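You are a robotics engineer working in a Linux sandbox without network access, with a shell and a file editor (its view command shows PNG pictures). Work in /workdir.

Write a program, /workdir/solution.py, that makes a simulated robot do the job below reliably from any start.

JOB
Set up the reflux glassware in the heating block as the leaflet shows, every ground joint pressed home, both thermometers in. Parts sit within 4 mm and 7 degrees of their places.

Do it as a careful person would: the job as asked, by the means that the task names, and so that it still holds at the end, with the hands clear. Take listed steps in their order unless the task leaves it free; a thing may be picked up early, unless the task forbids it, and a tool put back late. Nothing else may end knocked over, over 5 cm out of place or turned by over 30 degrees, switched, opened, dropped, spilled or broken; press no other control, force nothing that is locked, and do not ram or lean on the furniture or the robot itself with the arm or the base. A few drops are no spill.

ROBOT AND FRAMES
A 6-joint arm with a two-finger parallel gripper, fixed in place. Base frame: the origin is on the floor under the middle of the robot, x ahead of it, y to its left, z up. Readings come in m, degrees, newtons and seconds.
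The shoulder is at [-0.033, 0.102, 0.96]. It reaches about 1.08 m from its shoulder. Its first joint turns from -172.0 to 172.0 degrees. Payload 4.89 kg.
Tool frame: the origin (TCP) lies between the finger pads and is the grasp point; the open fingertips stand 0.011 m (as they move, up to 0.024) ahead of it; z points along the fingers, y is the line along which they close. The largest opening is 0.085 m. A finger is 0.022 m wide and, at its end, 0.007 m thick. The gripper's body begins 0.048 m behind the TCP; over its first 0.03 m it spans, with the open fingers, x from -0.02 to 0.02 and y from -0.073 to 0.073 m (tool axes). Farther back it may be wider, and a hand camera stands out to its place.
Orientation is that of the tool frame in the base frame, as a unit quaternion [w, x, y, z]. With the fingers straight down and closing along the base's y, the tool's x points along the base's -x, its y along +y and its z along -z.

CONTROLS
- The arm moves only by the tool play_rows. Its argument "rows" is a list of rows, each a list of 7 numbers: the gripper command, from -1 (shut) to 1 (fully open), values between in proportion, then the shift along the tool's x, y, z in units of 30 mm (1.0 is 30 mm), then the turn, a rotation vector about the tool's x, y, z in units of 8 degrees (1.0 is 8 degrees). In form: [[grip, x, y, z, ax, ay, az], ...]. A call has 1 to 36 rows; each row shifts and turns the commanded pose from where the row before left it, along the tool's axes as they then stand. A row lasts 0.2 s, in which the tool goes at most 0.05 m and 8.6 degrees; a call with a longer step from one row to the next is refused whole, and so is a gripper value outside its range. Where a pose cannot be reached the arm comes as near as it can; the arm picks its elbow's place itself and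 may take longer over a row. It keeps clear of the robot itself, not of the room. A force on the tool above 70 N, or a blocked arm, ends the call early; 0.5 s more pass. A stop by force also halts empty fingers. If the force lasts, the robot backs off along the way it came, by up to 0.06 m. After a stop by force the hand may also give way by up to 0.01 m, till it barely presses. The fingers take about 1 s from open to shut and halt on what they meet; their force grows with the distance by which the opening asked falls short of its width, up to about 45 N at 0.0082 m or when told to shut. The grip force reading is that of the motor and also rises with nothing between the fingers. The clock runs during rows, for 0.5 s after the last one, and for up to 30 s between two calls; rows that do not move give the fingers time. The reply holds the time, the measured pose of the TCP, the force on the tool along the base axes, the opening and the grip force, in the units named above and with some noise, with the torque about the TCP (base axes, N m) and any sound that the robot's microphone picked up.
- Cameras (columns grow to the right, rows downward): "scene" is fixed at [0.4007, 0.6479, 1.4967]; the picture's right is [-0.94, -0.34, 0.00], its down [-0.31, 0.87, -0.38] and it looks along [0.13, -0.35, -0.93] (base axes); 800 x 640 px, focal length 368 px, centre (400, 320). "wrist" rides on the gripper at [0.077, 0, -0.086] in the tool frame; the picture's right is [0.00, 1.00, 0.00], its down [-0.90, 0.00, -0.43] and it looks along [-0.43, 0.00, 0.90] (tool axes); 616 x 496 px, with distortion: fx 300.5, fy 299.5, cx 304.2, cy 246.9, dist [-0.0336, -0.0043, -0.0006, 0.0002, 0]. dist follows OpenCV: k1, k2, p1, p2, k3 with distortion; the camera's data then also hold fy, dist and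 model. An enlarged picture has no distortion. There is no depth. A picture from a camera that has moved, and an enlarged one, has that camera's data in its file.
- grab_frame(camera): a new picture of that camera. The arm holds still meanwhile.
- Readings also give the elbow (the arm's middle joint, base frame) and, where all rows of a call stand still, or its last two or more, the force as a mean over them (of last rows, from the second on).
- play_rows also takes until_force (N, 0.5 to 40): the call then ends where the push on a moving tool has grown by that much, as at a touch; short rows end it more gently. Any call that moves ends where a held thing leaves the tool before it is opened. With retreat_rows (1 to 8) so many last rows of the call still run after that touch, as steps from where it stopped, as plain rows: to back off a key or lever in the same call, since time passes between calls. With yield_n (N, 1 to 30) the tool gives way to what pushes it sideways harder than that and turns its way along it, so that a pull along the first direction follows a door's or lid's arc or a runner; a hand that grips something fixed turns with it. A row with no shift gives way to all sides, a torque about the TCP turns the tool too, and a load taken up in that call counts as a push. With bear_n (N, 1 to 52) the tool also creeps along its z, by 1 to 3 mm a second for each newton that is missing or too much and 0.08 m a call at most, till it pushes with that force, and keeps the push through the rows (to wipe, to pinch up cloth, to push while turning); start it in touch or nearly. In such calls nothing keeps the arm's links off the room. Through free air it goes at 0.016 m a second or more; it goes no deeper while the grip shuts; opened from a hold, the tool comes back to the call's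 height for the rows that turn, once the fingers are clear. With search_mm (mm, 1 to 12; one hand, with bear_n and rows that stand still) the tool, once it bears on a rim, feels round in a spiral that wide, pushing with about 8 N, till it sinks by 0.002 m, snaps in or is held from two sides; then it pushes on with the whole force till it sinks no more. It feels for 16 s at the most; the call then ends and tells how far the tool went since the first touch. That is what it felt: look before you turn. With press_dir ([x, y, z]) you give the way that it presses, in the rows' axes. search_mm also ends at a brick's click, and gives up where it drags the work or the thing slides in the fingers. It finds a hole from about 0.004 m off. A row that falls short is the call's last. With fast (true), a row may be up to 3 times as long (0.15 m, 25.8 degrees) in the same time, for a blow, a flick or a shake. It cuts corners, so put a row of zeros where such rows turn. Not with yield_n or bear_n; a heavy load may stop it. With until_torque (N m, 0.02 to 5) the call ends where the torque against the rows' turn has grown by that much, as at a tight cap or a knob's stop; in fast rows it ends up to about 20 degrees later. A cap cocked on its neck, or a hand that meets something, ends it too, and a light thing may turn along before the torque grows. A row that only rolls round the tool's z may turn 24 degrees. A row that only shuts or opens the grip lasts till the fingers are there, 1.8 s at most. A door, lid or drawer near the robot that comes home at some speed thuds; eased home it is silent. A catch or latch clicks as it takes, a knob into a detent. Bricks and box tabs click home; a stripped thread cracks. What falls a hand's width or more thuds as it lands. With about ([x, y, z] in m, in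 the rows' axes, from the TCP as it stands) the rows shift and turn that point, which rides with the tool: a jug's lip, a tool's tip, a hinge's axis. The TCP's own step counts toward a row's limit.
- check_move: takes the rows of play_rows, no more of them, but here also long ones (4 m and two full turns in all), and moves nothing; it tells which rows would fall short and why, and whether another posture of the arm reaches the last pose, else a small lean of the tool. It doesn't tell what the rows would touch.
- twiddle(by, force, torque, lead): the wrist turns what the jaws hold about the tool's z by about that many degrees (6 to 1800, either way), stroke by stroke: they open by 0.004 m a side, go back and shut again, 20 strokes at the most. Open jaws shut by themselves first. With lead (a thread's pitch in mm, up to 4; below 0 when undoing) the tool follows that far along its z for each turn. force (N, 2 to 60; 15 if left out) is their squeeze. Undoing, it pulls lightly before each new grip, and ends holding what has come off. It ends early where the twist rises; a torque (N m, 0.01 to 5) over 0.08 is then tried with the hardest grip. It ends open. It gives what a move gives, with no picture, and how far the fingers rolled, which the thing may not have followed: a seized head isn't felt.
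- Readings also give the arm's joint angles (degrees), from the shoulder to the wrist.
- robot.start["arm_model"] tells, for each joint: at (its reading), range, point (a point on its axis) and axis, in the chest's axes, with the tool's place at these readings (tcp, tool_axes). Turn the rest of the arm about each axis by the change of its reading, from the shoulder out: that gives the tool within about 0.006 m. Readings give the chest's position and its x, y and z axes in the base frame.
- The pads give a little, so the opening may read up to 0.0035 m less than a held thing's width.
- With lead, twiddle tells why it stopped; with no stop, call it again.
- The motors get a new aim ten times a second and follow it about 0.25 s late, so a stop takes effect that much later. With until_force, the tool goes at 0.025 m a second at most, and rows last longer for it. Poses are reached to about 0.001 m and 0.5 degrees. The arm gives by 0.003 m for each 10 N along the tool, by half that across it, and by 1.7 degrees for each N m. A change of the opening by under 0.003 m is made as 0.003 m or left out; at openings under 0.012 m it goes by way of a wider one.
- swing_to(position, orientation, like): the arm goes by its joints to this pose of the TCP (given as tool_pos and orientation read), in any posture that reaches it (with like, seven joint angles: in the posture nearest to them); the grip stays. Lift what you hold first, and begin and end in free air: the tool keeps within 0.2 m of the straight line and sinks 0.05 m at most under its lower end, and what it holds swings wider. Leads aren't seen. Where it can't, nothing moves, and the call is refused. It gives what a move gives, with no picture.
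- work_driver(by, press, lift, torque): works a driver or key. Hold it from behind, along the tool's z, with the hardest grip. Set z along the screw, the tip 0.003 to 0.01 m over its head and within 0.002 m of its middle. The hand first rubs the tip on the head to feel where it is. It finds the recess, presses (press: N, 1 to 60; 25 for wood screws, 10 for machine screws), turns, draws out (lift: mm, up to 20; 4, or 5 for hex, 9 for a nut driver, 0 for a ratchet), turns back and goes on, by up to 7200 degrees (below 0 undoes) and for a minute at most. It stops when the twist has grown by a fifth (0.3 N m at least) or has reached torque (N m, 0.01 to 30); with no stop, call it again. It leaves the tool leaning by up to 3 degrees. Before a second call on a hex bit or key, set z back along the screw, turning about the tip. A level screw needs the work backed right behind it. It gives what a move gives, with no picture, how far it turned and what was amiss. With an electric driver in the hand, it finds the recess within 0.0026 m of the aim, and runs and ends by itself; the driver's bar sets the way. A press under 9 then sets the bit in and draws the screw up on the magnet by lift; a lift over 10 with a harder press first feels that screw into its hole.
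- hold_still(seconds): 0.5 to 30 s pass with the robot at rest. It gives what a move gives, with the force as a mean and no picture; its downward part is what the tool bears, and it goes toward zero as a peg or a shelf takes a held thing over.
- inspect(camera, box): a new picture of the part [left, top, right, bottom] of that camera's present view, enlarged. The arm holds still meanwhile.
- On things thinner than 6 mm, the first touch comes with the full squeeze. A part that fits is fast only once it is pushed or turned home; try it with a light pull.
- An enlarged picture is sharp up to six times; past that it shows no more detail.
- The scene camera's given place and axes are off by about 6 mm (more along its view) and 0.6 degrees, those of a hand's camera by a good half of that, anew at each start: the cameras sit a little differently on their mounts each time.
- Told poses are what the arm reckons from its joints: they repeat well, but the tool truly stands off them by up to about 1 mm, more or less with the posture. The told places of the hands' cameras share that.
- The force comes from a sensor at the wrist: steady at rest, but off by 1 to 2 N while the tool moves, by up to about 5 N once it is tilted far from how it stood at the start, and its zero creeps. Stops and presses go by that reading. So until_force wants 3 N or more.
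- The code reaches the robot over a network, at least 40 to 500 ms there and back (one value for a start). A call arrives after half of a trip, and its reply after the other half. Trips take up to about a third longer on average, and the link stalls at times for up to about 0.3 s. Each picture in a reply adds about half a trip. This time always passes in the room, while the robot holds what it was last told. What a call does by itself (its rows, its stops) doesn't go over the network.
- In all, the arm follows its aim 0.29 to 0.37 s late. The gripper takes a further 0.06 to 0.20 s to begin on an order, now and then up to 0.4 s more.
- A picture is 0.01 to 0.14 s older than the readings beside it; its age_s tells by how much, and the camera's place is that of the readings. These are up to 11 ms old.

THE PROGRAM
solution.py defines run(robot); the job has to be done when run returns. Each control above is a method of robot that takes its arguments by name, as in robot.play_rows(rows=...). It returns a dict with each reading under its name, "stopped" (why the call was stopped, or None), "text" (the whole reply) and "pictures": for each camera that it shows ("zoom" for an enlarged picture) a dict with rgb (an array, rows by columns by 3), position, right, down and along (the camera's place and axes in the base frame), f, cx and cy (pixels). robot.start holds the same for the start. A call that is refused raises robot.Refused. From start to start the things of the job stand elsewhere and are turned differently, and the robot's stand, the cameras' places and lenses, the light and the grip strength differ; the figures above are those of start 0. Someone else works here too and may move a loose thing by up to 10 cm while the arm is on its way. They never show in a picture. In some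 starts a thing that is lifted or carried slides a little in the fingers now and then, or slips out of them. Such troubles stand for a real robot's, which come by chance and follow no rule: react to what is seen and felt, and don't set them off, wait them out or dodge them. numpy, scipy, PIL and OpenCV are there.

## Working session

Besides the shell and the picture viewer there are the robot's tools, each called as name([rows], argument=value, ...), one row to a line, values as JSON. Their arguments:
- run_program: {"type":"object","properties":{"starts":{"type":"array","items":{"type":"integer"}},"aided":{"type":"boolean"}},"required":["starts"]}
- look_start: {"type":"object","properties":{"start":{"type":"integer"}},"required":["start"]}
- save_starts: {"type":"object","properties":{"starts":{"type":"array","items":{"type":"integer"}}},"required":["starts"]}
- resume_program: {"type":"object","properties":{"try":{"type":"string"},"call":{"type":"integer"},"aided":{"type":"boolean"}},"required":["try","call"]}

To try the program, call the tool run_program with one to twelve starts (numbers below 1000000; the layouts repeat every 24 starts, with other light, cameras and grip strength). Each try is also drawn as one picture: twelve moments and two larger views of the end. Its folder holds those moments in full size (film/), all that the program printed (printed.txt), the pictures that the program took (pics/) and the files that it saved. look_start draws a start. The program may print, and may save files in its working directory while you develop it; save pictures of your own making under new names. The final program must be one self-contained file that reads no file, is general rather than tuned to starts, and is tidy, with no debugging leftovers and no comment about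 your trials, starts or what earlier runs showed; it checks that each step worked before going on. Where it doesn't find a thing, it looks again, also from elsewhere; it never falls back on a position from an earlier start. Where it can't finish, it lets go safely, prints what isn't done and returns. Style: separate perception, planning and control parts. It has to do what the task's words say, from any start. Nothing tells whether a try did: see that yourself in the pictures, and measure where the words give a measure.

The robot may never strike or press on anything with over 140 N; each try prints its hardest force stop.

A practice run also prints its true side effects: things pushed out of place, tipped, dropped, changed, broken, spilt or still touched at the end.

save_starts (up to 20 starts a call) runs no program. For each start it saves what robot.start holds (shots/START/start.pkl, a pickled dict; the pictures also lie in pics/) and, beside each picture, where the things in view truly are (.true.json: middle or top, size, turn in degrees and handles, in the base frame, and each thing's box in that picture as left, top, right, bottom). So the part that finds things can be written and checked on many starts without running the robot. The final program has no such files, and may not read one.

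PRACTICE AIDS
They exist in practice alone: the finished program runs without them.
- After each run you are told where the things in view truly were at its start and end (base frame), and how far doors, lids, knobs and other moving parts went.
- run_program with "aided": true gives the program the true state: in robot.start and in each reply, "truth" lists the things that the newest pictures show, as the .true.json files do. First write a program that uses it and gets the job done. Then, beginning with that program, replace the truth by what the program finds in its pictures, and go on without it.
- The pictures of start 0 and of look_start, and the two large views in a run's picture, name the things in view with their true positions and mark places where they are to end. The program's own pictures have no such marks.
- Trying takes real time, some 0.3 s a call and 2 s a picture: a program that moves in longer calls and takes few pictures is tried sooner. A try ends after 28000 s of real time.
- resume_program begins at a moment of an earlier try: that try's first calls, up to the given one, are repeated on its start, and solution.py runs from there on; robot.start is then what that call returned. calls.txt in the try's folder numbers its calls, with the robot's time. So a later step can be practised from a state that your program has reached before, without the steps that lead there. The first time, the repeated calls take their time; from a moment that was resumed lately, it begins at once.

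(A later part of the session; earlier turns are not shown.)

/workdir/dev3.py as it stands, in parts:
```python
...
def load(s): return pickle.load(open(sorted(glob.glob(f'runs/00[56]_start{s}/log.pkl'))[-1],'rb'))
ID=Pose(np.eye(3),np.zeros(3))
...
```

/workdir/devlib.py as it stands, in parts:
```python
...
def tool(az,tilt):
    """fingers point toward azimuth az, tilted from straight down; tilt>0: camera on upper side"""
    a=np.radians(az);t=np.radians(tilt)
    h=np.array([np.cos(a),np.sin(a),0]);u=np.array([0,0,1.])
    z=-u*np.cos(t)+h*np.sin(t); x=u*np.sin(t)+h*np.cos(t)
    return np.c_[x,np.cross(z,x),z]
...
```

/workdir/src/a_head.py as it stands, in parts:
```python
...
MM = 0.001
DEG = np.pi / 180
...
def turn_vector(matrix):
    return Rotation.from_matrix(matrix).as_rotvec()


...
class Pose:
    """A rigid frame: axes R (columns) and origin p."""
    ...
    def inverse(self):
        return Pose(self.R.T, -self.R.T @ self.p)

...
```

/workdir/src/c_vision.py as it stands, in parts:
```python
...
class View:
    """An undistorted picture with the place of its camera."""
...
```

```bash
cd /workdir && cat src/e_plan.py
```

```text
# ======================================================================================
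# Planning
# ======================================================================================

CAMERA = Pose(np.array([[0, 1, 0], [-0.9025, 0, -0.4305], [-0.4305, 0, 0.9025]]).T,
              np.array([0.077, 0, -0.086]))          # the hand camera in the tool frame
FULL_OPENING = 0.085
PAD_HALF_WIDTH, PAD_LENGTH = 11 * MM, 37.5 * MM


def fingertip(opening):
    """How far ahead of the TCP the fingers end; they swing on links."""
    return 24.5 * MM - 57 * MM * (1 - np.sqrt(1 - ((opening / 2 - 6 * MM) / (57 * MM)) ** 2))


def hand_balls(opening):
    """Balls (x, y, z, radius) in the tool frame that fill the hand."""
    y, tip, wide = opening / 2 / MM, fingertip(opening) / MM, opening / FULL_OPENING
    finger = [(x, y + 3.3, tip - back, 3.3) for x in (-8, 0, 8) for back in np.arange(3, 38, 5)]
    finger += [(0, y + 6.5, tip - back, 6.5) for back in (13, 21, 29, 37)]
    for t in np.linspace(0, 1, 6):
        for side in (-1, 1):
            finger.append((7 * side, y + 24 + t * (32 + 10 * wide - y), tip - 48 - t * (tip + 14 + 26 * wide), 7))
            finger.append((11 * side, y + 7 + t * (6 - y), tip - 45 - t * (tip + 32), 7))
    finger += [(x, y + 15, tip - 45, 7) for x in (-5, 5)]
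    balls = finger + [(x, -y, z, r) for x, y, z, r in finger]
    balls += [(0, y, z, 21) for y in (-21, 0, 21) for z in (-69, -88)]
    balls += [(28 * np.cos(w), 28 * np.sin(w), -113, 11) for w in np.arange(10) * np.pi / 5]
    balls += [(0, 0, z, 41) for z in range(-140, -280, -25)]
    balls += [(79, y, -98, 19) for y in (-6, 6)] + [(62, 0, -110, 12), (48, 0, -117, 12)]
    balls += [(-40, y, z, 16) for y in (-8, 8) for z in (-93, -113)]
    return np.array(balls) * MM


def part_balls(name):
    """Balls in a part's frame that fill it."""
    return np.array([(x, 0, z, r) for x, low, high, r in PARTS[name].bulk
                     for z in np.linspace(min(low + r, (low + high) / 2), max(high - r, (low + high) / 2),
                                          int((high - low) / 8) + 1)]) * MM


def placed(balls, pose):
    return np.c_[pose.to_world(balls[:, :3]), balls[:, 3]]


def tool_axes(heading, lean):
    """Fingers down, the camera toward the heading; a lean above 0 lifts the camera's side."""
    x = UP * np.sin(lean) + level(heading) * np.cos(lean)
    z = level(heading) * np.sin(lean) - UP * np.cos(lean)
    return np.c_[x, np.cross(z, x), z]


class Arm:
    """Kinematics of the arm, with the elbow up and the wrist as at the start."""
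    UPPER, FORE, OFFSET, WRIST, TOOL = 0.425, 0.392, 0.134, 0.1, 0.242
    LOW = np.array([-165, -85, 10, -58, 25, -171]) * DEG
    HIGH = np.array([165, 105, 158, 262, 155, 171]) * DEG

    def __init__(self, start):
        self.base = np.array(start['chest position']) + start['arm_model']['point'][0]

    def joints(self, pose, slack=0.0):
        """Joint angles for the pose of the tool, or None where it is out of reach."""
        x, y, z = pose.R.T
        wrist = pose.p - self.TOOL * z - self.base
        q1 = heading_of(wrist) - np.arcsin(min(1.0, self.OFFSET / np.hypot(*wrist[:2])))
        ahead, left = level(q1), level(q1 + np.pi / 2)
        link = unit(np.cross(z, left))
        out, up = (wrist - self.WRIST * link) @ ahead, wrist[2] - self.WRIST * link[2]
        cos = (out ** 2 + up ** 2 - self.UPPER ** 2 - self.FORE ** 2) / (2 * self.UPPER * self.FORE)
        if abs(cos) > 1:
            return None
        q3 = np.arccos(cos)
        q2 = np.arctan2(out, up) - np.arctan2(self.FORE * np.sin(q3), self.UPPER + self.FORE * cos)
        q = np.array([q1, q2, q3, q2 + q3 + np.arctan2(link[2], link @ ahead), np.arccos(z @ left),
                      np.arctan2(y @ link, -x @ link)])
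        return q if ((q > self.LOW - slack) & (q < self.HIGH + slack)).all() else None

    def chain(self, q):
        """The pose of the tool, and balls that fill the arm."""
        ahead, left = level(q[0]), level(q[0] + np.pi / 2)
        elbow = self.base + self.UPPER * (np.sin(q[1]) * ahead + np.cos(q[1]) * UP)
        wrist = elbow + self.FORE * (np.sin(q[1] + q[2]) * ahead + np.cos(q[1] + q[2]) * UP)
        pitch = q[3] - q[1] - q[2]
        link = np.cos(pitch) * ahead + np.sin(pitch) * UP
        z = np.cos(q[4]) * left + np.sin(q[4]) * np.cross(left, link)
        x = -np.cos(q[5]) * link - np.sin(q[5]) * np.cross(z, link)
        corner = wrist + self.OFFSET * left
        limbs = [(self.base + 0.138 * left, elbow + 0.138 * left, 0.065, 8), (elbow, wrist, 0.05, 12),
                 (wrist - 0.02 * left, corner, 0.046, 5), (corner - 0.02 * link, corner + self.WRIST * link, 0.046, 4)]
        balls = np.vstack([np.c_[np.linspace(a, b, n), np.full(n, r)] for a, b, r, n in limbs])
        return Pose(np.c_[x, np.cross(z, x), z], corner + self.WRIST * link + self.TOOL * z), balls

    def strain(self, q):
        """0 in easy postures, growing to 1 at the end of a joint's range."""
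        room = np.minimum(q - self.LOW, self.HIGH - q) / (np.array([20, 20, 35, 20, 25, 15]) * DEG)
        return float(np.clip(1 - room, 0, 1).max())


def box_distance(points, low, high):
    out = np.maximum(low - points, points - high)
    return np.linalg.norm(np.maximum(out, 0), axis=-1) + np.minimum(out.max(-1), 0)


def distance_to(name, pose, points):
    """Signed distance from the points to a thing."""
    v = pose.to_local(points)
    if name in PARTS:
        x, low, high, r = np.array(PARTS[name].bulk).T[:, :, None] * MM
        side = np.hypot(v[:, 0] - x, v[:, 1]) - r
        end = np.maximum(low - v[:, 2], v[:, 2] - high)
        return (np.hypot(np.maximum(side, 0), np.maximum(end, 0)) + np.minimum(np.maximum(side, end), 0)).min(0)
    if name == 'leaflet':
        width, depth, height = LEAFLET
        face = (np.abs(v[:, 1]) * height + v[:, 2] * depth - depth * height) / np.hypot(depth, height)
        return np.maximum(np.maximum(np.abs(v[:, 0]) - width, face), v[:, 2] - height) - 4 * MM
    return np.min([box_distance(v, np.array(low) * MM, np.array(high) * MM) for low, high in FURNITURE[name]], 0)


@dataclass
class Bench:
    """What is known of the bench and the things on it."""
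    height: float
    things: dict = field(default_factory=dict)     # name: pose
    mounted: list = field(default_factory=list)    # the parts that are in place
    wall: tuple = (np.array([0.0, 1.0, 0.0]), -10.0)   # points p with p @ wall[0] < wall[1] are out of bounds
    spots: np.ndarray = None                       # points where the bench top was seen to be bare

    def distance(self, points, without=()):
        """Distance from each point to the nearest thing."""
        found = [points @ self.wall[0] - self.wall[1]]
        found += [distance_to(name, pose, points) for name, pose in self.things.items() if name not in without]
        return np.min(found, 0)

    def gap(self, balls, without=()):
        return float((self.distance(balls[:, :3], without) - balls[:, 3]).min())

    def headroom(self, balls):
        return float((balls[:, 2] - balls[:, 3]).min() - self.height)

    def seat(self, name):
        """The pose of a part that is in place."""
        part = PARTS[name]
        carrier = self.things[part.carrier]
        origin = carrier.to_world(np.array(part.mouth) * MM) - carrier.axis * part.depth * MM
        ahead = self.things['block'].R[:, 0]
        y = unit(np.cross(carrier.axis, ahead))
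        return Pose(np.c_[np.cross(y, carrier.axis), y, carrier.axis], origin)


@dataclass(frozen=True)
class Grasp:
    tool: Pose         # where the tool is when it grips
    part: Pose         # the part in the tool frame
    width: float
    opening: float     # of the fingers on the way in and out
    entry: np.ndarray  # from the grip to where the way in begins
    cost: float


class Planner:
    """Chooses paths, views, grasps and places that the arm reaches without touching anything."""

    def __init__(self, arm, bench):
        self.arm, self.bench = arm, bench

    def body(self, q, balls):
        pose, limbs = self.arm.chain(q)
        return np.vstack([placed(balls, pose), limbs])

    def room(self, poses, balls, without=(), slack=0.0):
        """The least gap of hand and arm to the things over these poses; -1 if one is out of reach."""
        joints = [self.arm.joints(pose, slack) for pose in poses]
        if any(q is None for q in joints):
            return -1.0
        return self.bench.gap(np.vstack([self.body(q, balls) for q in joints]), without)

    # ---- paths

    def route(self, start, goal, balls):
        """Poses of the tool from start to goal, over the top of whatever stands between them."""
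        slack = 5 * DEG
        ends = [self.arm.joints(pose, slack) for pose in (start, goal)]
        if any(q is None for q in ends):
            return None
        bodies = [self.body(q, balls) for q in ends]
        at_ends = [min(self.bench.gap(body), self.bench.headroom(body)) for body in bodies]
        lifts = ((0, 0), (0.04, 0), (0.09, 0), (0.07, 0.05), (0.15, 0.02), (0.15, 0.1), (0.24, 0.06), (0.24, 0.16),
                 (0.34, 0.14), (0.34, 0.28), (0.45, 0.3))

        def line(a, b):
            steps = int(np.abs(b - a).max() / (1.5 * DEG)) + 1
            return list(np.linspace(a, b, steps + 1))

        def clear(joints, needed):
            """needed(i): the gap that the i-th posture has to keep."""
            for i in sorted(range(0, len(joints), 2), key=lambda i: (i * 7) % 16):
                body = self.body(joints[i], balls)
                if min(self.bench.gap(body), self.bench.headroom(body)) < needed(i):
                    return False
            return True

        for margin in (0.03, 0.012):
            ways = []
            for pose, q, gap in zip((start, goal), ends, at_ends):
                inward = -level(heading_of(pose.p - self.arm.base))
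                raised = [(up + back, self.arm.joints(pose.shifted(UP * up + inward * back), slack)) for up, back in lifts]
                least = min(margin, 0.6 * gap - MM if gap > 0 else gap - MM)
                ways.append([(cost, line(q, top)) for cost, top in raised
                             if top is not None and clear(line(q, top), lambda i: least)])
            pairs = sorted(((a + b, out, back) for a, out in ways[0] for b, back in ways[1]), key=lambda pair: pair[0])
            for cost, out, back in pairs:
                across = line(out[-1], back[-1])
                near = cost == 0 and np.linalg.norm(start.p - goal.p) < 0.03 and len(across) < 12
                needed = min(margin, 0.6 * min(at_ends)) if near else margin
                if clear(across, lambda i: needed):
                    return [self.arm.chain(q)[0] for q in out + across + back[::-1]][:-1] + [goal]
        return None

    # ---- views

    def viewpoint(self, now, point, distance, slant, balls, avoid=(), subject=(), heading=None):
        """A pose from which the hand camera sees the point at about that slant from the vertical.

        avoid: earlier lines of sight, from which this one should differ.
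        """
        here = self.arm.joints(now, 10 * DEG)
        options = []
        for way in np.arange(0, 360, 15) * DEG if heading is None else heading + np.arange(-60, 61, 15) * DEG:
            for lean in np.arange(-45, 51, 5) * DEG:
                axes = tool_axes(way, lean)
                sight = axes @ turn([0, 10 * DEG, 0]) @ CAMERA.axis
                for far in (distance, distance + 0.06, distance + 0.14):
                    pose = Pose(axes, point - far * sight - axes @ CAMERA.p)
                    q = self.arm.joints(pose)
                    if q is None:
                        continue
                    cost = abs(angle_between(sight, -UP) - slant) / (10 * DEG) + (far - distance) / 0.05
                    cost += self.arm.strain(q) + (0 if here is None else 0.4 * np.abs(q - here).max())
                    cost += sum(max(0.0, 1 - angle_between(sight, old) / (50 * DEG)) * 6 for old in avoid)
                    cost += 0 if heading is None else 4 * abs(way - heading)
                    options.append((cost, q, pose))
        options.sort(key=lambda option: option[0])
        best = None
        for cost, q, pose in options:
            if best is not None and cost > best[0]:
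                break
            body = self.body(q, balls)
            if min(self.bench.gap(body), self.bench.headroom(body)) < 0.03:
                continue
            eye = pose.to_world(CAMERA.p)
            ray = point + np.linspace(0.02, 0.2, 19)[:, None] * unit(eye - point)
            cost += 4 * max(0.0, 1 - self.bench.distance(ray, subject).min() / 0.02)
            if best is None or cost < best[0]:
                best = cost, pose
        return None if best is None else best[1]

    # ---- grasps

    def grip_pose(self, name, pose, hold, axes):
        """The tool with these axes, placed so that the pads lie along that stretch of the part."""
        x, low, high, width = np.array(hold) * MM
        tip = fingertip(width)
        middle = pose.to_world([x, 0, (low + high) / 2])
        corners = np.array([(sx * PAD_HALF_WIDTH, sy * (width / 2 + 12 * MM), tip) for sx in (-1, 1) for sy in (-1, 1)])
        line = np.linspace(-0.04, 0.04, 161)
        tool = Pose(axes, middle - axes[:, 2] * (tip - 13 * MM))
        for _ in range(3):
            lack = self.bench.height + 1.8 * MM - tool.to_world(corners)[:, 2].min()
            tool = tool.shifted(UP * max(lack, 0.0))
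            v = tool.to_local(middle + line[:, None] * pose.axis)
            on_pad = (np.abs(v[:, 0]) < PAD_HALF_WIDTH) & (v[:, 2] < tip) & (v[:, 2] > tip - PAD_LENGTH)
            if on_pad.sum() < 16:
                return None
            slide = -line[on_pad].mean()
            if x == 0 and hold == PARTS[name].holds[0]:
                slide = max(slide, PARTS[name].floor * MM - pose.to_local(tool.to_world(corners))[:, 2].min())
            tool = tool.shifted(slide * pose.axis)
        return tool

    def grasps(self, name, pose, any_hold=False):
        """Grasps that can be made on the part as it lies or stands, with the cost of each."""
        standing = abs(pose.axis[2]) > 0.7
        frames = []
        if standing:
            headings = np.arange(0, 360, 15) * DEG
            if name == 'head':
                headings = heading_of(pose.R[:, 0]) + np.array([0, 180, 20, -20, 160, 200]) * DEG
            straighten = turn(np.cross(UP, pose.axis * np.sign(pose.axis[2])))
            frames = [(straighten @ tool_axes(way, lean * DEG), abs(lean) / 15)
                      for way in headings for lean in (0, -12, 12, -25, 25, 45, 60)]
        else:
            for way in (0, np.pi):
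                for lean in (-20, -10, 0, 10, 20, 30, 37, 45, 52, 60):
                    for roll in (0, -10, 10, -20, 20):
                        axes = turn(pose.axis * roll * DEG) @ tool_axes(heading_of(pose.axis) + way, lean * DEG)
                        frames.append((axes, abs(roll) / 7))
        found = []
        for rank, hold in enumerate(PARTS[name].holds if any_hold else PARTS[name].holds[:1]):
            width = hold[3] * MM
            for axes, cost in frames:
                tool = self.grip_pose(name, pose, hold, axes)
                q = None if tool is None else self.arm.joints(tool)
                if q is None:
                    continue
                best = None
                for spare in (14 * MM, 7 * MM):
                    balls = hand_balls(width + spare)
                    for entry in (0.035 * UP, -0.04 * axes[:, 2]):
                        way = [tool.shifted(entry * t) for t in (0, 0.3, 0.6, 1)]
                        gap = self.room(way, balls, (name,))
                        if gap < 1.5 * MM:
                            continue
                        body = np.vstack([placed(balls, step) for step in way])
                        own = (distance_to(name, pose, body[:, :3]) - body[:, 3]).min()
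                        palm = self.bench.headroom(placed(balls[balls[:, 3] > 10 * MM], tool))
                        if own < 1.5 * MM or palm < 8 * MM:
                            continue
                        tight = 3 * max(0.0, 1 - gap / (12 * MM)) ** 2 + 2 * max(0.0, 1 - own / (6 * MM))
                        if best is None or tight < best[0]:
                            best = tight, width + spare, entry
                    if best is not None and best[0] < 0.5:
                        break
                if best is not None:
                    found.append(Grasp(tool, tool.inverse() @ pose, width, best[1], best[2],
                                       cost + best[0] + self.arm.strain(q) + 1.5 * rank))
        return sorted(found, key=lambda grasp: grasp.cost)

    # ---- places

    def mounting(self, name, held, opening, headings=np.arange(0, 360, 10) * DEG):
        """The best turn about its axis at which the held part can be put in: (cost, part's pose) or None."""
        part, seat = PARTS[name], self.bench.seat(name)
        balls = hand_balls(opening)
        rise = part.depth * MM + 0.02
        best = None
        for heading in headings:
            pose = seat.turned(seat.axis * heading, seat.p)
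            tool = pose @ held.inverse()
            q = self.arm.joints(tool)
            if q is None:
                continue
            cost = 1.5 * self.arm.strain(q)
            if name == 'head':
                cost += 0.5 * abs(wrap(heading))
                if distance_to('head', pose, self.bench.things['dial'].to_world(part_balls('dial')[:, :3])).min() < 0.025:
                    continue
            if best is not None and cost > best[0]:
                continue
            way = [tool.shifted(UP * rise * t) for t in (0, 0.3, 0.6, 1)]
            gap = self.room(way, balls, (name, part.carrier))
            body = placed(balls, tool)
            if gap < 3 * MM or self.bench.headroom(body) < 8 * MM:
                continue
            if (distance_to(part.carrier, self.bench.things[part.carrier], body[:, :3]) - body[:, 3]).min() < MM:
                continue
            cost += 3 * max(0.0, 1 - gap / 0.02) ** 2
            if best is None or cost < best[0]:
                best = cost, pose
        return best

    def grasp_to_mount(self, name, pose):
        """The best grasp from which the part can be put straight into its place, or None."""
        best = None
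        for grasp in self.grasps(name, pose):
            lean = angle_between(grasp.part.axis, [0, 0, -1])
            cost = grasp.cost + max(0.0, lean - 38 * DEG) / (10 * DEG)
            if lean > 62 * DEG or (best is not None and cost > best[0]):
                continue
            place = self.mounting(name, grasp.part, grasp.width + 10 * MM)
            if place is not None and (best is None or cost + place[0] < best[0]):
                best = cost + place[0], grasp
        return best
```

```bash
cd /workdir && cat mkexp.py exp_common.py exp1.py dev3.py devlib.py mont.py
```

```text
import pickle,sys,numpy as np,glob
s=int(sys.argv[1]); C=pickle.load(open('cal2.pkl','rb'))[s]
src=''.join(open(f'src/{f}.py').read() for f in ('a_head','b_shapes','c_vision','e_plan','f_control'))+open('exp_common.py').read()
L=lambda a:f'np.array({np.asarray(a).tolist()})'
src+=f"MOUNT=Pose({L(C[0])},{L(C[1])})\nTH={{'block':Pose({L(C[2])},{L(C[3])}),"+','.join(f"'{k}':Pose({L(v[0])},{L(v[1])})" for k,v in C[4].items())+"}\n"
open('solution.py','w').write(src+open(sys.argv[2]).read())
import pickle,time
np.set_printoptions(linewidth=200,suppress=True,precision=2)
NAMES={'vial':'reaction vial','dial':'dial thermometer','head':'two-necked head','adapter':'thermometer adapter','stem':'stem thermometer','condenser':'air condenser','tube':'drying tube','block':'heating block'}
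_fit=fit; _n=[0]; FITS=[]
def _overlay(view,shape,p0,p1):
    im=(255*(view.rgb[...,::-1]/255.)**0.7).astype(np.uint8).copy()
    for pose,c in ((p0,(0,255,0)),(p1,(255,0,255))):
        _,px,_=view.contour(shape,pose,1.5*MM)
        for u,v in px:
            if abs(u)<5000 and abs(v)<5000: cv2.circle(im,(int(u*16),int(v*16)),12,c,-1,cv2.LINE_AA,4)
    return im
def fit(views,shape,pose,*a,**k):
    p=_fit(views,shape,pose,*a,**k)
    name=[n for n in SHAPES if SHAPES[n] is shape]; name=name[0] if name else 'x'
    for i,v in enumerate(views): cv2.imwrite(f'fit_{_n[0]:03d}_{name}_{i}.jpg',_overlay(v,shape,pose,p))
    _n[0]+=1
    return p
def run(robot):
    hand=Hand(robot); hand.mount=MOUNT; arm=Arm(robot.start); bench=Bench(TH['block'].p[2],dict(TH)); pl=Planner(arm,bench)
    def say(tag,ref=None):
        d='' if ref is None else f'{(hand.pose.p-ref.p)/MM} {turn_vector(hand.pose.R@ref.R.T)/DEG}'
        extra={k:v for k,v in hand.reply.items() if not k.startswith('stopped') and k not in ('text','clock','tool_pos','orientation','ft_force','ft_torque','gripper_width','grip_force','joint angles','elbow','chest position','chest axes','truth','pictures','mean force',"joints allow a turn about the tool's z of")}
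        print(tag,d,'F',hand.force,'w %.1f'%(hand.opening/MM),(hand.stopped or '')[:30],extra or '')
    def go(pose,balls):
        hand.follow(pl.route(hand.aim,pose,balls))
    def truth(name):
        r=robot.grab_frame(camera='wrist'); print('   ',[(t['centre'],t['yaw'],t['tilt'],t['foot_top_z']) for t in r['truth'] if t['name']==NAMES[name]])
    for name in ['vial','dial','head']:
        part=PARTS[name]; t=time.time()
        cost,g=pl.grasp_to_mount(name,bench.things[name]); print(name,'plan %.1fs cost %.2f'%(time.time()-t,cost),'lean',angle_between(g.tool.axis,-UP)/DEG)
        hand.open_to(g.opening); pre=g.tool.shifted(g.entry)
        go(pre,hand_balls(g.opening)); say('pre',pre)
        hand.follow([g.tool],0.01,until_force=6); say('at',g.tool)
        held=hand.pose.inverse()@bench.things[name]
        hand.open_to(0); say('shut',g.tool)
        del bench.things[name]
        hand.follow([hand.aim.shifted(UP*0.05)],0.02); say('lift')
        balls=np.vstack([hand_balls(g.width),placed(part_balls(name),held)])
        _,seat=pl.mounting(name,held,g.width+10*MM); print('seat heading',heading_of(seat.R[:,0])/DEG)
        hov=seat.shifted(UP*(part.depth*MM+0.012))
        go(hov@held.inverse(),balls); say('hover',hov@held.inverse())
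        v=hand.picture(hov.to_world([0,0,part.length*0.4]),part.length*0.62)
        tool=v.told@CAMERA.inverse()
        p=fit([v],SHAPES[name],tool@held,[1*MM,1*MM,1*MM,1*DEG,2*DEG,1*DEG],tool.R,part.middle,reaches=(1.5,1,.7,.5,.5))
        h2=tool.inverse()@p; print('  inhand d',(h2.p-held.p)/MM,np.cross(held.axis,h2.axis)/DEG,support([v],SHAPES[name],p))
        held=h2; end=seat@held.inverse()
        hand.follow([end.shifted(UP*(part.depth*MM+0.004))],0.01); say('above',end)
        hand.follow([end.shifted(-UP*0.008)],0.004,until_force=5); say('down',end)
        if (hand.pose.p-end.p)[2]>0.008:
            hand.still(2,bear_n=8,search_mm=4,press_dir=[float(x) for x in hand.pose.R.T@-UP]); say('search',end)
            hand.follow([hand.aim.shifted(-UP*0.04)],0.004,until_force=5); say('down',end)
        if (hand.pose.p-end.p)[2]>0.008: return
        if name=='head':
            truth(name)
            for k in (10,15,20,25,30):
                hand.follow([hand.aim.shifted(-UP*0.016)],0.002,until_force=k); say(f'push {k}',end)
            truth(name)
            hand.follow([hand.aim.shifted(UP*0.008)],0.002,until_force=4); say('pull',end)
            hand.follow([hand.aim.shifted(-UP*0.016)],0.002,until_force=5); say(f'push',end)
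        hand.open_to(g.width+12*MM); say('open')
        hand.follow([hand.aim.shifted(-hand.pose.axis*0.07)],0.02)
        bench.things[name]=seat
        truth(name)
import glob,pickle,sys,time
for f in ('a_head','b_shapes','c_vision'): exec(open(f'src/{f}.py').read())
from mont import mont
np.set_printoptions(linewidth=200,suppress=True,precision=2)
def load(s): return pickle.load(open(sorted(glob.glob(f'runs/00[56]_start{s}/log.pkl'))[-1],'rb'))
ID=Pose(np.eye(3),np.zeros(3))
NAMES={'vial':'reaction vial','dial':'dial thermometer','head':'two-necked head','adapter':'thermometer adapter','stem':'stem thermometer','condenser':'air condenser','tube':'drying tube','block':'heating block'}
def overlay(view,items,zoom=1):
    im=cv2.resize(view.rgb[...,::-1].copy(),None,fx=zoom,fy=zoom,interpolation=cv2.INTER_CUBIC)
    for shape,pose in items:
        _,px,_=view.contour(shape,pose,1.5*MM)
        for u,v in (px+.5)*zoom-.5:
            if abs(u)<5000 and abs(v)<5000: cv2.circle(im,(int(u*16),int(v*16)),12,(255,0,255),-1,cv2.LINE_AA,4)
    return im
def cal(s):
    log,tr=load(s); b=tr['heating block']
    V=[View(l[3],ID) for l in log if l[0]=='calib']
    return calibrate(V,SHAPES['block'],upright([*b['centre'][:2],0.74],b['yaw']*DEG))
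def lying(center,heading,zc,tilt=90,roll=0,xc=0):
    R=turn(UP*heading)@turn([0,tilt*DEG,0])@turn(UP*roll)
    return Pose(R,np.array(center)-R@[xc,0,zc])
if __name__=='__main__':
    C=[];
    for s in range(12):
        t=time.time(); m,p=cal(s); log,tr=load(s); b=tr['heating block']
        off=p.p-[*b['centre'][:2],0.74]
        print(s,m.p*1e3,turn_vector(m.R)/DEG,off*1e3,round(time.time()-t,1))
        P={}
        for n,zc,xc in [('head',41,21),('tube',39,0),('adapter',20,0),('dial',37,0),('vial',40,0),('condenser',57.5,0),('stem',87.5,0)]:
            V=[View(l[3],m) for l in log if l[0]==NAMES[n]]; T=tr[NAMES[n]]; c=np.array(T['centre'])+off
            if T['tilt']<10: poses=[upright(c-UP*zc*MM)]
            else: poses=[lying(c,h,zc*MM,T['tilt'],r,xc*MM) for h in np.arange(0,360,3)*DEG for r in ([np.pi/2,-np.pi/2] if n=='head' else [np.pi/2])]
            sc=sweep(V,SHAPES[n],poses,np.zeros((1,3)),1*MM)
            p0=poses[int(sc.argmax())]
            p1=fit(V,SHAPES[n],p0,[3*MM]*3+[2*DEG]*3,pivot=np.array([xc,0,zc])*MM)
            P[n]=p1
            print('    %-9s sweep %.2f sup %.2f'%(n,sc.max(),support(V,SHAPES[n],p1)),(p1.to_world(np.array([xc,0,zc])*MM)-c)*1e3,'tilt %.1f'%(angle_between(p1.axis,UP)/DEG))
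        C.append((m.R,m.p,p.R,p.p,{k:(v.R,v.p) for k,v in P.items()}))
    pickle.dump(C,open('cal2.pkl','wb'))
import numpy as np, pickle, cv2, json
from scipy.spatial.transform import Rotation as Rot
def pose(r):
    w,x,y,z=r['orientation']; return np.array(r['tool_pos'],float), Rot.from_quat([x,y,z,w]).as_matrix()
CAM=np.array([0.077,0,-0.086])
T=np.array([[0,1,0],[-0.9025,0,-0.4305],[-0.4305,0,0.9025]]).T
def tool(az,tilt):
    """fingers point toward azimuth az, tilted from straight down; tilt>0: camera on upper side"""
    a=np.radians(az);t=np.radians(tilt)
    h=np.array([np.cos(a),np.sin(a),0]);u=np.array([0,0,1.])
    z=-u*np.cos(t)+h*np.sin(t); x=u*np.sin(t)+h*np.cos(t)
    return np.c_[x,np.cross(z,x),z]
def move(robot,r,p1,R1,g=1,**kw):
    p,R=pose(r)
    rv=Rot.from_matrix(R.T@R1).as_rotvec()
    n=int(max(np.linalg.norm(p1-p)/0.04,np.degrees(np.linalg.norm(rv))/7.5))+1
    rows=[];Rc=R
    for i in range(n):
        rows.append([g,*(Rc.T@(p1-p)/n/0.03),*(np.degrees(rv)/n/8)])
        Rc=Rc@Rot.from_rotvec(rv/n).as_matrix()
    rows.append([g,0,0,0,0,0,0])
    for i in range(0,len(rows),36):
        r=robot.play_rows(rows=[[float(x) for x in q] for q in rows[i:i+36]],**kw)
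    p,R=pose(r)
    print('err',np.round((p-p1)*1000,1),np.round(np.degrees(Rot.from_matrix(R@R1.T).as_rotvec()),2),r['joint angles'],r['stopped'],r['ft_force'])
    return r
def zoom(robot,r,X,half):
    p,R=pose(r); c=p+R@CAM; v=(R@T).T@(np.array(X)-c)
    u=304+300*v[0]/v[2]; w=247+300*v[1]/v[2]; h=300*half/v[2]
    return robot.inspect(camera='wrist',box=[int(max(0,u-h*1.232)),int(max(0,w-h)),int(min(616,u+h*1.232)),int(min(496,w+h))])
BASE=np.array([0.06,0,0.96])
def ik(p,R):
    z=R[:,2]; w3=p-0.242*z-BASE
    rho=np.hypot(w3[0],w3[1]); q1=np.arctan2(w3[1],w3[0])-np.arcsin(0.134/rho)
    e=np.array([np.cos(q1),np.sin(q1),0]);u=np.array([-e[1],e[0],0])
    d=np.cross(z,u); d/=np.linalg.norm(d)
    w2=w3-0.1*d; a,b=w2@e,w2[2]; L=np.hypot(a,b)
    c=(L*L-0.425**2-0.392**2)/(2*0.425*0.392)
    if c>1: return None
    q3=np.arccos(c); q2=np.arctan2(a,b)-np.arctan2(0.392*np.sin(q3),0.425+0.392*c)
    q4=q2+q3+np.arctan2(d[2],d@e)
    q5=np.arccos(z@u)
    q6=np.arctan2(R[:,1]@d,-R[:,0]@d)
    return np.degrees([q1,q2,q3,q4,q5,q6])
def ok(p,R):
    q=ik(p,R)
    return q is not None and q[2]>15 and q[2]<160 and 20<q[4]<160 and abs(q[5])<170 and -60<q[3]<268
import sys,cv2,numpy as np
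def mont(ims,out,cols=3,scale=1.0):
    h=max(i.shape[0] for i in ims); w=max(i.shape[1] for i in ims)
    ims=[cv2.copyMakeBorder(i,0,h-i.shape[0],0,w-i.shape[1],cv2.BORDER_CONSTANT) for i in ims]
    while len(ims)%cols: ims.append(np.zeros_like(ims[0]))
    m=np.vstack([np.hstack(ims[i:i+cols]) for i in range(0,len(ims),cols)])
    if scale!=1: m=cv2.resize(m,None,fx=scale,fy=scale,interpolation=cv2.INTER_AREA)
    cv2.imwrite(out,m)
if __name__=='__main__':
    mont([cv2.imread(f) for f in sys.argv[4:]],sys.argv[1],int(sys.argv[2]),float(sys.argv[3]))
```

```bash
cd /workdir && ls runs/011_start10 runs/011_start10/pics && cat runs/011_start10/printed.txt && python mont.py v/a.png 2 1 runs/011_start10/fit_00*.jpg
```

```text
runs/011_start10:
calls.txt
film
film.png
fit_000_vial_0.jpg
fit_001_dial_0.jpg
pics
printed.txt
solution.py

runs/011_start10/pics:
000_scene.json
000_scene.png
000_wrist.json
000_wrist.png
009_zoom.json
009_zoom.png
016_wrist.json
016_wrist.png
026_zoom.json
026_zoom.png
vial plan 0.6s cost 0.18 lean 0.20383239372902012
pre [ 0.51 -0.33 -0.3 ] [-0.04 -0.06 -0.33] F [-0.2 -0.1  0.7] w 41.6  
at [ 0.01 -0.33  0.2 ] [-0.04 -0.06  0.18] F [ 0.2 -0.4  0.2] w 41.6  
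shut [ 0.01 -0.33  0.3 ] [-0.04 -0.06  0.18] F [ 0.19 -0.27  0.39] w 27.5  
lift  F [ 0.4  0.  -0.6] w 27.5  
seat heading 44.51752399524243
hover [ 0.36 -0.09 -0.16] [-0.09  0.15 -0.02] F [ 0.1 -0.1 -0.2] w 27.5  
  inhand d [ 0.02 -0.71  1.74] [-0.18  1.23 -0.  ] 0.698276811653483
above [ 0.07  0.4  33.53] [ 0.06  0.09 -0.02] F [0.8 0.  0.2] w 27.5  
down [ 0.27  0.2  -1.27] [ 0.14  0.01 -0.02] F [0.5 0.2 0.8] w 27.5 stopped in row 13: the force o 
open  F [0.22 0.01 0.54] w 39.6  
    [([0.558, 0.432, 0.788], 129.0, 0, [0.748, 0.828])]
dial plan 0.9s cost 0.18 lean 45.0
pre [-0.01  0.57 -0.31] [0.32 0.06 0.04] F [ 0.9 -0.3  1. ] w 45.5  
at [ 0.29 -0.03 -0.61] [-0.12  0.01  0.08] F [ 0.9 -0.5  1.3] w 45.5  
shut [ 0.29 -0.03 -0.41] [-0.21  0.07  0.11] F [ 0.66 -0.41  1.31] w 31.7  
lift  F [ 0.9 -0.5  0.5] w 31.7  
seat heading 154.51752399524244
hover [-0.21 -0.05 -0.2 ] [ 0.14  0.01 -0.23] F [ 1.7 -0.3  0.2] w 31.7  
  inhand d [-2.2   0.39  2.25] [-0.56  0.08  0.34] 0.7831835650152806
above [ 0.5  -0.43 33.83] [-0.21 -0.22  0.19] F [2.2 0.  0.4] w 31.7  
down [ 0.6  -0.23 28.33] [-0.2  -0.18  0.03] F [ 1.9 -0.5  1.5] w 31.7 stopped in row 4: the force on 
search [ 0.7   0.27 27.03] [-0.14 -0.41  0.84] F [ 1.63 -0.04  7.95] w 31.7  {'the tool went since the first touch': [0.0, 0.0007, -0.0012]}
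down [ 0.7   0.97 26.83] [-0.01 -0.06  0.09] F [ 1.8 -0.5  1.1] w 31.7 stopped in row 3: the force on 
```

View /workdir/v/a.png

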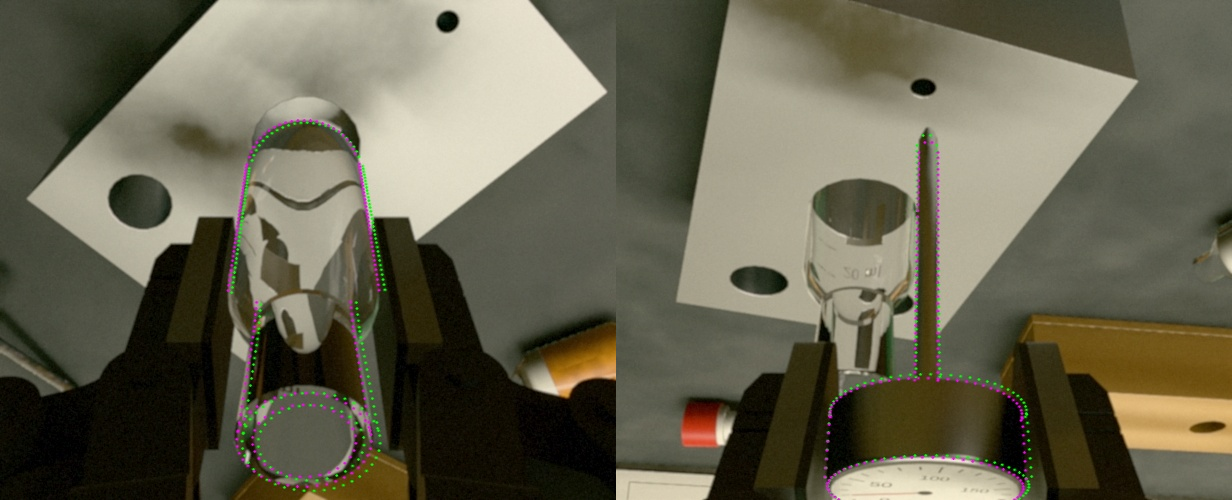

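View /workdir/start0/pics/000_scene.png

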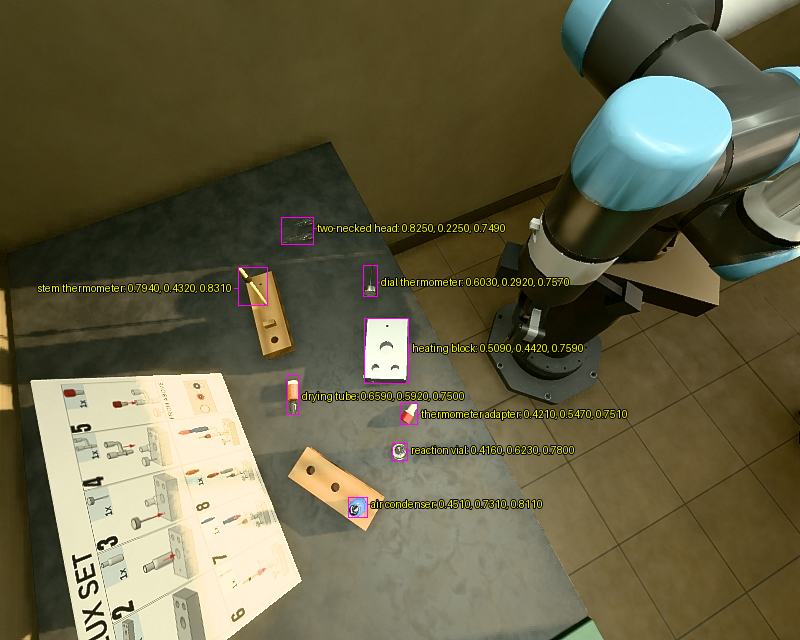

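```bash
cd /workdir && python -c "
import cv2,numpy as np
a=cv2.imread('runs/011_start10/pics/026_zoom.png'); b=cv2.imread('runs/011_start10/fit_001_dial_0.jpg')
a=(255*(a/255.)**0.5).astype(np.uint8)
A=cv2.resize(a[340:500,180:450],None,fx=4,fy=4,interpolation=cv2.INTER_CUBIC);B=cv2.resize(b[340:500,180:450],None,fx=4,fy=4,interpolation=cv2.INTER_CUBIC)
cv2.imwrite('v/a.png',np.vstack([A,B]))
"; cat runs/011_start10/pics/026_zoom.json; python -c "
import pickle;print(pickle.load(open('/workdir/cal2.pkl','rb'))[10][:4])"
```

```text
{"position": [0.4717, 0.2947, 0.8994], "right": [-0.8971, 0.4418, -0.0015], "down": [0.2434, 0.497, 0.8329], "along": [0.3687, 0.7468, -0.5534], "f": 784.0, "cx": 305.9, "cy": 246.9, "age_s": 0.044}(array([[ 9.99995722e-01,  3.70214652e-05,  2.92478928e-03],
       [-2.40702474e-05,  9.99990196e-01, -4.42799686e-03],
       [-2.92492453e-03,  4.42790752e-03,  9.99985919e-01]]), array([-0.00159597, -0.00143573, -0.00388146]), array([[ 7.13036042e-01, -7.01127380e-01, -4.87398277e-11],
       [ 7.01127380e-01,  7.13036042e-01, -3.14797507e-11],
       [ 5.68245690e-11, -1.17266308e-11,  1.00000000e+00]]), array([0.55830447, 0.43270987, 0.74032804]))
```

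View /workdir/v/a.png

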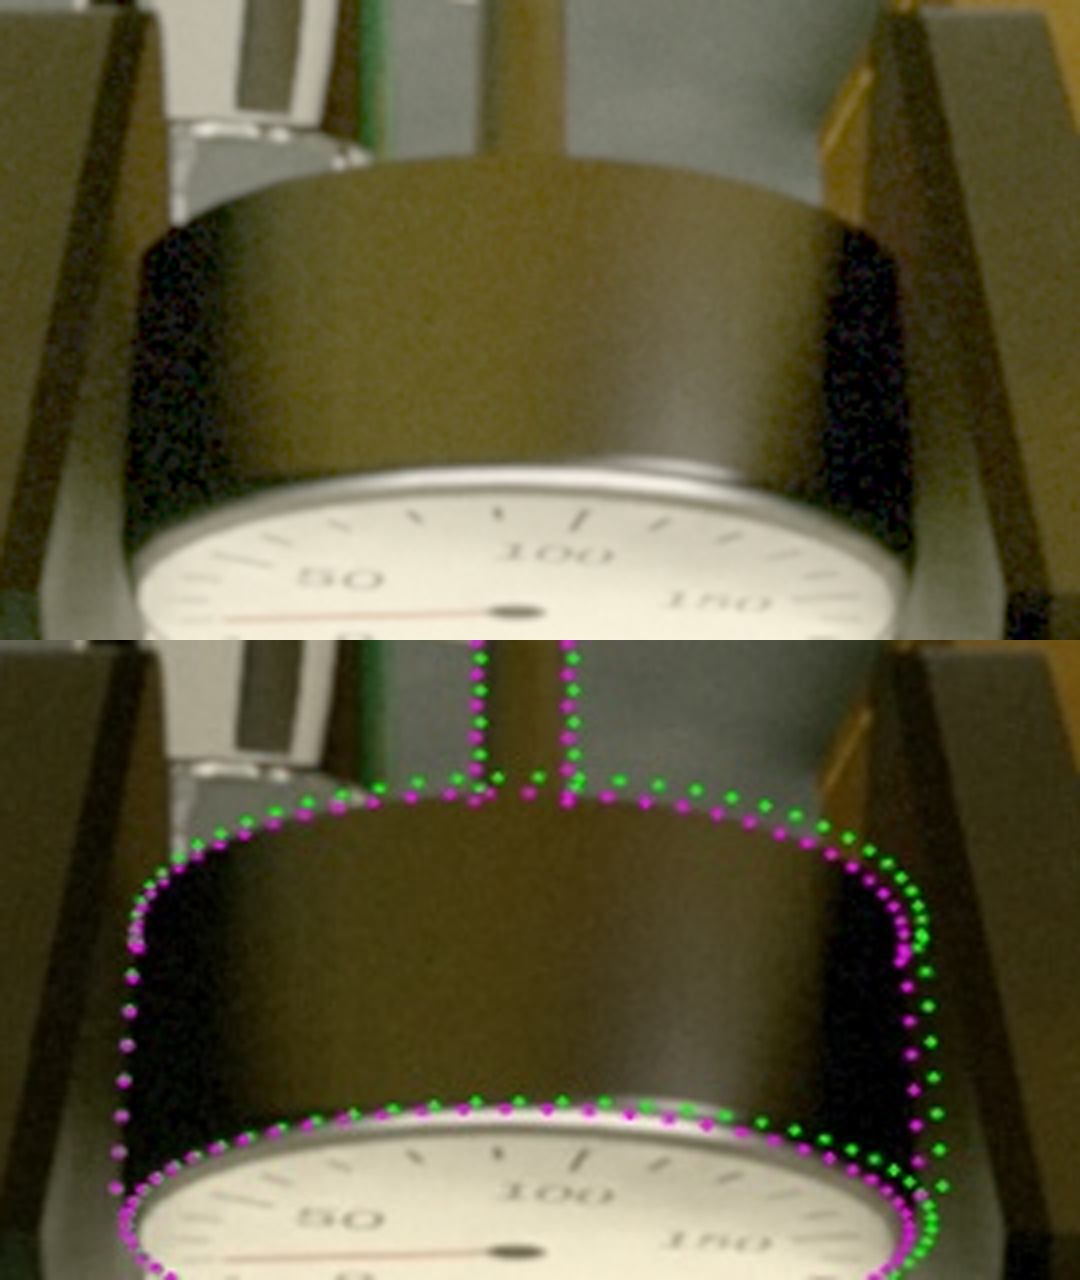

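```bash
cd /workdir && cat > dev7.py <<'E'
from dev3 import *
for s in range(12):
    log,tr=load(s); T=[]
    for l in log:
        w,x,y,z=l[2]; tool=Pose(Rotation.from_quat([x,y,z,w]).as_matrix(),np.array(l[1]))
        c=tool.inverse()@View(l[3],ID).told; T.append(np.r_[c.p/MM,turn_vector(c.R)/DEG])
    T=np.array(T); C=pickle.load(open('cal2.pkl','rb'))[s]
    st=pickle.load(open(f'shots/{s}/start.pkl','rb'))
    print(s,T.mean(0),T.std(0),C[1]/MM,turn_vector(C[0])/DEG,st['pictures']['wrist']['f'],st['pictures']['wrist']['rgb'].shape)
E
python dev7.py
```

```text
0 [ 76.75  -0.69 -86.04 -19.95 -20.    88.43] [0.48 0.41 0.26 0.07 0.07 0.05] [0.73 0.36 5.16] [-0.18  0.04  0.27] 300.5 (496, 616, 3)
1 [ 76.19   0.12 -85.97 -19.96 -19.95  88.37] [0.43 0.52 0.26 0.08 0.07 0.07] [-1.59 -0.17 -2.85] [-0.05 -0.43 -0.16] 300.5 (496, 616, 3)
2 [ 76.66  -0.65 -86.12 -19.99 -20.05  88.42] [0.47 0.48 0.28 0.08 0.07 0.05] [-1.92 -0.26 -3.73] [-0.02 -0.29 -0.02] 300.5 (496, 616, 3)
3 [ 77.16  -0.6  -86.14 -19.96 -19.88  88.35] [0.47 0.5  0.23 0.08 0.09 0.06] [ 0.97 -3.    1.59] [-0.49  0.42 -0.02] 300.5 (496, 616, 3)
4 [ 76.26   0.29 -85.99 -20.02 -20.03  88.34] [0.4  0.58 0.3  0.08 0.06 0.05] [ 0.1  -3.82  3.97] [-0.2   0.06  0.04] 300.5 (496, 616, 3)
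5 [ 76.3    0.5  -86.02 -20.01 -20.05  88.37] [0.44 0.56 0.22 0.06 0.08 0.05] [-3.19  1.84 -0.23] [ 0.12  0.06 -0.14] 300.5 (496, 616, 3)
6 [ 77.38   0.6  -86.11 -20.01 -19.98  88.36] [0.64 0.53 0.28 0.06 0.07 0.05] [0.8  1.15 2.55] [0.28 0.11 0.29] 300.5 (496, 616, 3)
7 [ 77.18  -0.86 -86.12 -19.98 -20.    88.41] [0.64 0.67 0.3  0.06 0.06 0.05] [0.37 0.84 4.93] [-0.13  0.03  0.65] 300.5 (496, 616, 3)
8 [ 75.93  -0.04 -85.98 -19.96 -19.98  88.38] [0.53 0.67 0.4  0.05 0.05 0.05] [-3.84  0.38  1.11] [ 0.24 -0.19  0.02] 300.5 (496, 616, 3)
9 [ 76.43   0.88 -85.98 -19.95 -20.02  88.4 ] [0.64 0.71 0.31 0.07 0.06 0.04] [ 1.96  0.76 -7.06] [-0.3  -0.03 -0.01] 300.5 (496, 616, 3)
10 [ 75.97   0.21 -85.97 -19.94 -19.99  88.33] [0.51 0.63 0.32 0.05 0.06 0.05] [-1.6  -1.44 -3.88] [ 0.25  0.17 -0.  ] 300.5 (496, 616, 3)
11 [ 76.52   0.81 -86.01 -19.91 -19.97  88.39] [0.57 0.58 0.26 0.07 0.08 0.04] [0.64 3.53 4.46] [-0.12 -0.28  0.15] 300.5 (496, 616, 3)
```

```bash
cd /workdir && cat > dev7.py <<'E'
from dev3 import *
for s in range(12):
    log,tr=load(s); A=[];b=[]
    for l in log:
        w,x,y,z=l[2]; tool=Pose(Rotation.from_quat([x,y,z,w]).as_matrix(),np.array(l[1]))
        A.append(np.c_[tool.R,np.eye(3)]); b.append(View(l[3],ID).told.p-tool.p)
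    A=np.vstack(A);b=np.concatenate(b); x=np.linalg.lstsq(A,b,rcond=None)[0]
    r=(A@x-b).reshape(-1,3)/MM
    C=pickle.load(open('cal2.pkl','rb'))[s]
    print(s,x/MM,r.std(0),(C[3]-[*tr['heating block']['centre'][:2],0.74])/MM)
    if s==10:
        for l,q in zip(log,r): print('   ',l[0],l[1],l[2],q)
E
python dev7.py
```

```text
0 [ 76.79  -0.05 -86.16   0.79  -0.39  -0.15] [0.18 0.14 0.17] [ 0.71 -0.42 -0.59]
1 [ 76.77  -0.   -86.11   0.26   0.82  -0.08] [0.2  0.21 0.24] [ 0.31  0.83 -0.46]
2 [ 76.75  -0.   -86.13   0.84  -0.38  -0.01] [0.22 0.14 0.2 ] [0.66 0.38 0.12]
3 [ 76.85   0.03 -85.99   0.43  -0.87   0.08] [0.2  0.17 0.17] [-0.85 -1.2  -0.26]
4 [ 76.86   0.03 -85.97   0.05   0.93   0.11] [0.18 0.22 0.22] [-0.33  0.97  0.43]
5 [ 76.85   0.04 -86.24  -0.02   1.01  -0.15] [0.2  0.16 0.14] [ 1.   0.4 -0.4]
6 [ 76.81  -0.01 -86.35  -1.13  -0.22  -0.31] [0.17 0.18 0.18] [-1.34 -0.17 -0.04]
7 [ 76.73  -0.03 -86.18   0.64  -1.15  -0.13] [0.21 0.16 0.16] [ 0.9  -1.44 -0.69]
8 [ 76.83   0.03 -86.16   0.76   1.04  -0.09] [0.14 0.17 0.22] [0.09 0.84 0.13]
9 [ 76.74  -0.04 -86.17  -0.92   1.01  -0.12] [0.2  0.2  0.16] [-0.77  0.48 -0.05]
10 [ 76.76  -0.01 -86.06   0.32   1.11   0.01] [0.17 0.18 0.21] [0.3  0.71 0.33]
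    survey [0.8232, 0.186, 1.0814] [-0.083, -0.381, 0.92, -0.034] [-0.16 -0.07  0.61]
    survey [0.8883, 0.2529, 1.0634] [0.122, -0.378, 0.916, 0.049] [-0.15  0.55  0.08]
    survey [0.7169, 0.5049, 1.079] [0.043, -0.382, 0.923, 0.02] [-0.06  0.2   0.02]
    survey [0.6325, 0.4189, 1.0775] [-0.122, -0.379, 0.916, -0.05] [-0.32 -0.42 -0.25]
    survey [0.4189, 0.6306, 1.0761] [-0.121, -0.38, 0.916, -0.053] [ 0.16 -0.05  0.06]
    survey [0.5047, 0.7179, 1.078] [0.039, -0.382, 0.923, 0.017] [-0.07  0.09 -0.06]
    survey [0.2735, 0.867, 1.0633] [0.123, -0.378, 0.916, 0.05] [-0.01  0.27  0.23]
    survey [0.1871, 0.7805, 1.0832] [-0.039, -0.385, 0.922, -0.015] [-0.15 -0.04  0.18]
    calib [0.59, 0.4592, 0.9793] [-0.083, -0.348, 0.933, -0.032] [0.15 0.05 0.12]
    calib [0.5227, 0.4615, 0.9192] [0.027, 0.939, -0.333, 0.08] [ 0.2  -0.02 -0.04]
    calib [0.5817, 0.3931, 0.9193] [-0.076, 0.488, 0.868, 0.044] [-0.11 -0.2  -0.12]
    calib [0.4803, 0.3655, 0.8987] [0.281, -0.335, 0.893, 0.105] [-0.02  0.04  0.04]
    calib [0.4561, 0.412, 0.9449] [-0.031, 0.935, 0.09, 0.341] [-0.24 -0.16  0.08]
    calib [0.4724, 0.4619, 0.9072] [0.253, 0.16, 0.953, -0.042] [-0.04 -0.15 -0.01]
    dial thermometer [0.6871, 0.5496, 0.9049] [-0.04, -0.354, 0.934, -0.017] [-0.04  0.09 -0.09]
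    dial thermometer [0.6755, 0.4684, 0.8862] [-0.109, 0.76, -0.627, -0.135] [0.19 0.27 0.08]
    two-necked head [0.8171, 0.3171, 0.8996] [-0.085, -0.195, 0.977, -0.017] [ 0.13 -0.12 -0.16]
    two-necked head [0.768, 0.2395, 0.8837] [0.133, -0.652, 0.738, 0.116] [ 0.22 -0.07 -0.24]
    thermometer adapter [0.7367, 0.5968, 0.9089] [0.039, -0.352, 0.935, 0.015] [-0.24  0.08  0.26]
    thermometer adapter [0.7443, 0.5345, 0.8862] [-0.11, 0.762, -0.623, -0.137] [ 0.28 -0.21 -0.3 ]
    drying tube [0.4785, 0.5676, 0.901] [-0.079, -0.448, 0.89, -0.037] [-0.23 -0.08 -0.4 ]
    drying tube [0.4747, 0.4749, 0.8854] [-0.096, 0.825, -0.538, -0.144] [ 0.13  0.03 -0.25]
    reaction vial [0.6674, 0.6264, 0.9663] [0.041, -0.39, 0.92, 0.019] [-0.05  0.21  0.2 ]
    reaction vial [0.691, 0.5527, 0.9383] [-0.103, 0.788, -0.592, -0.137] [-0.17 -0.1  -0.09]
    air condenser [0.4734, 0.6975, 0.9949] [-0.039, -0.495, 0.868, -0.018] [ 0.3  -0.02 -0.18]
    air condenser [0.4986, 0.6044, 0.9707] [-0.087, 0.851, -0.496, -0.148] [ 0.1  -0.02  0.23]
    stem thermometer [0.8176, 0.3842, 1.0162] [0.042, -0.233, 0.971, 0.01] [ 0.26  0.04 -0.07]
    stem thermometer [0.8181, 0.3073, 0.9898] [0.125, -0.677, 0.716, 0.119] [-0.06 -0.18  0.06]
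11 [ 76.81   0.03 -86.28  -0.64   0.96  -0.22] [0.17 0.25 0.19] [-0.49  0.59 -0.21]
```

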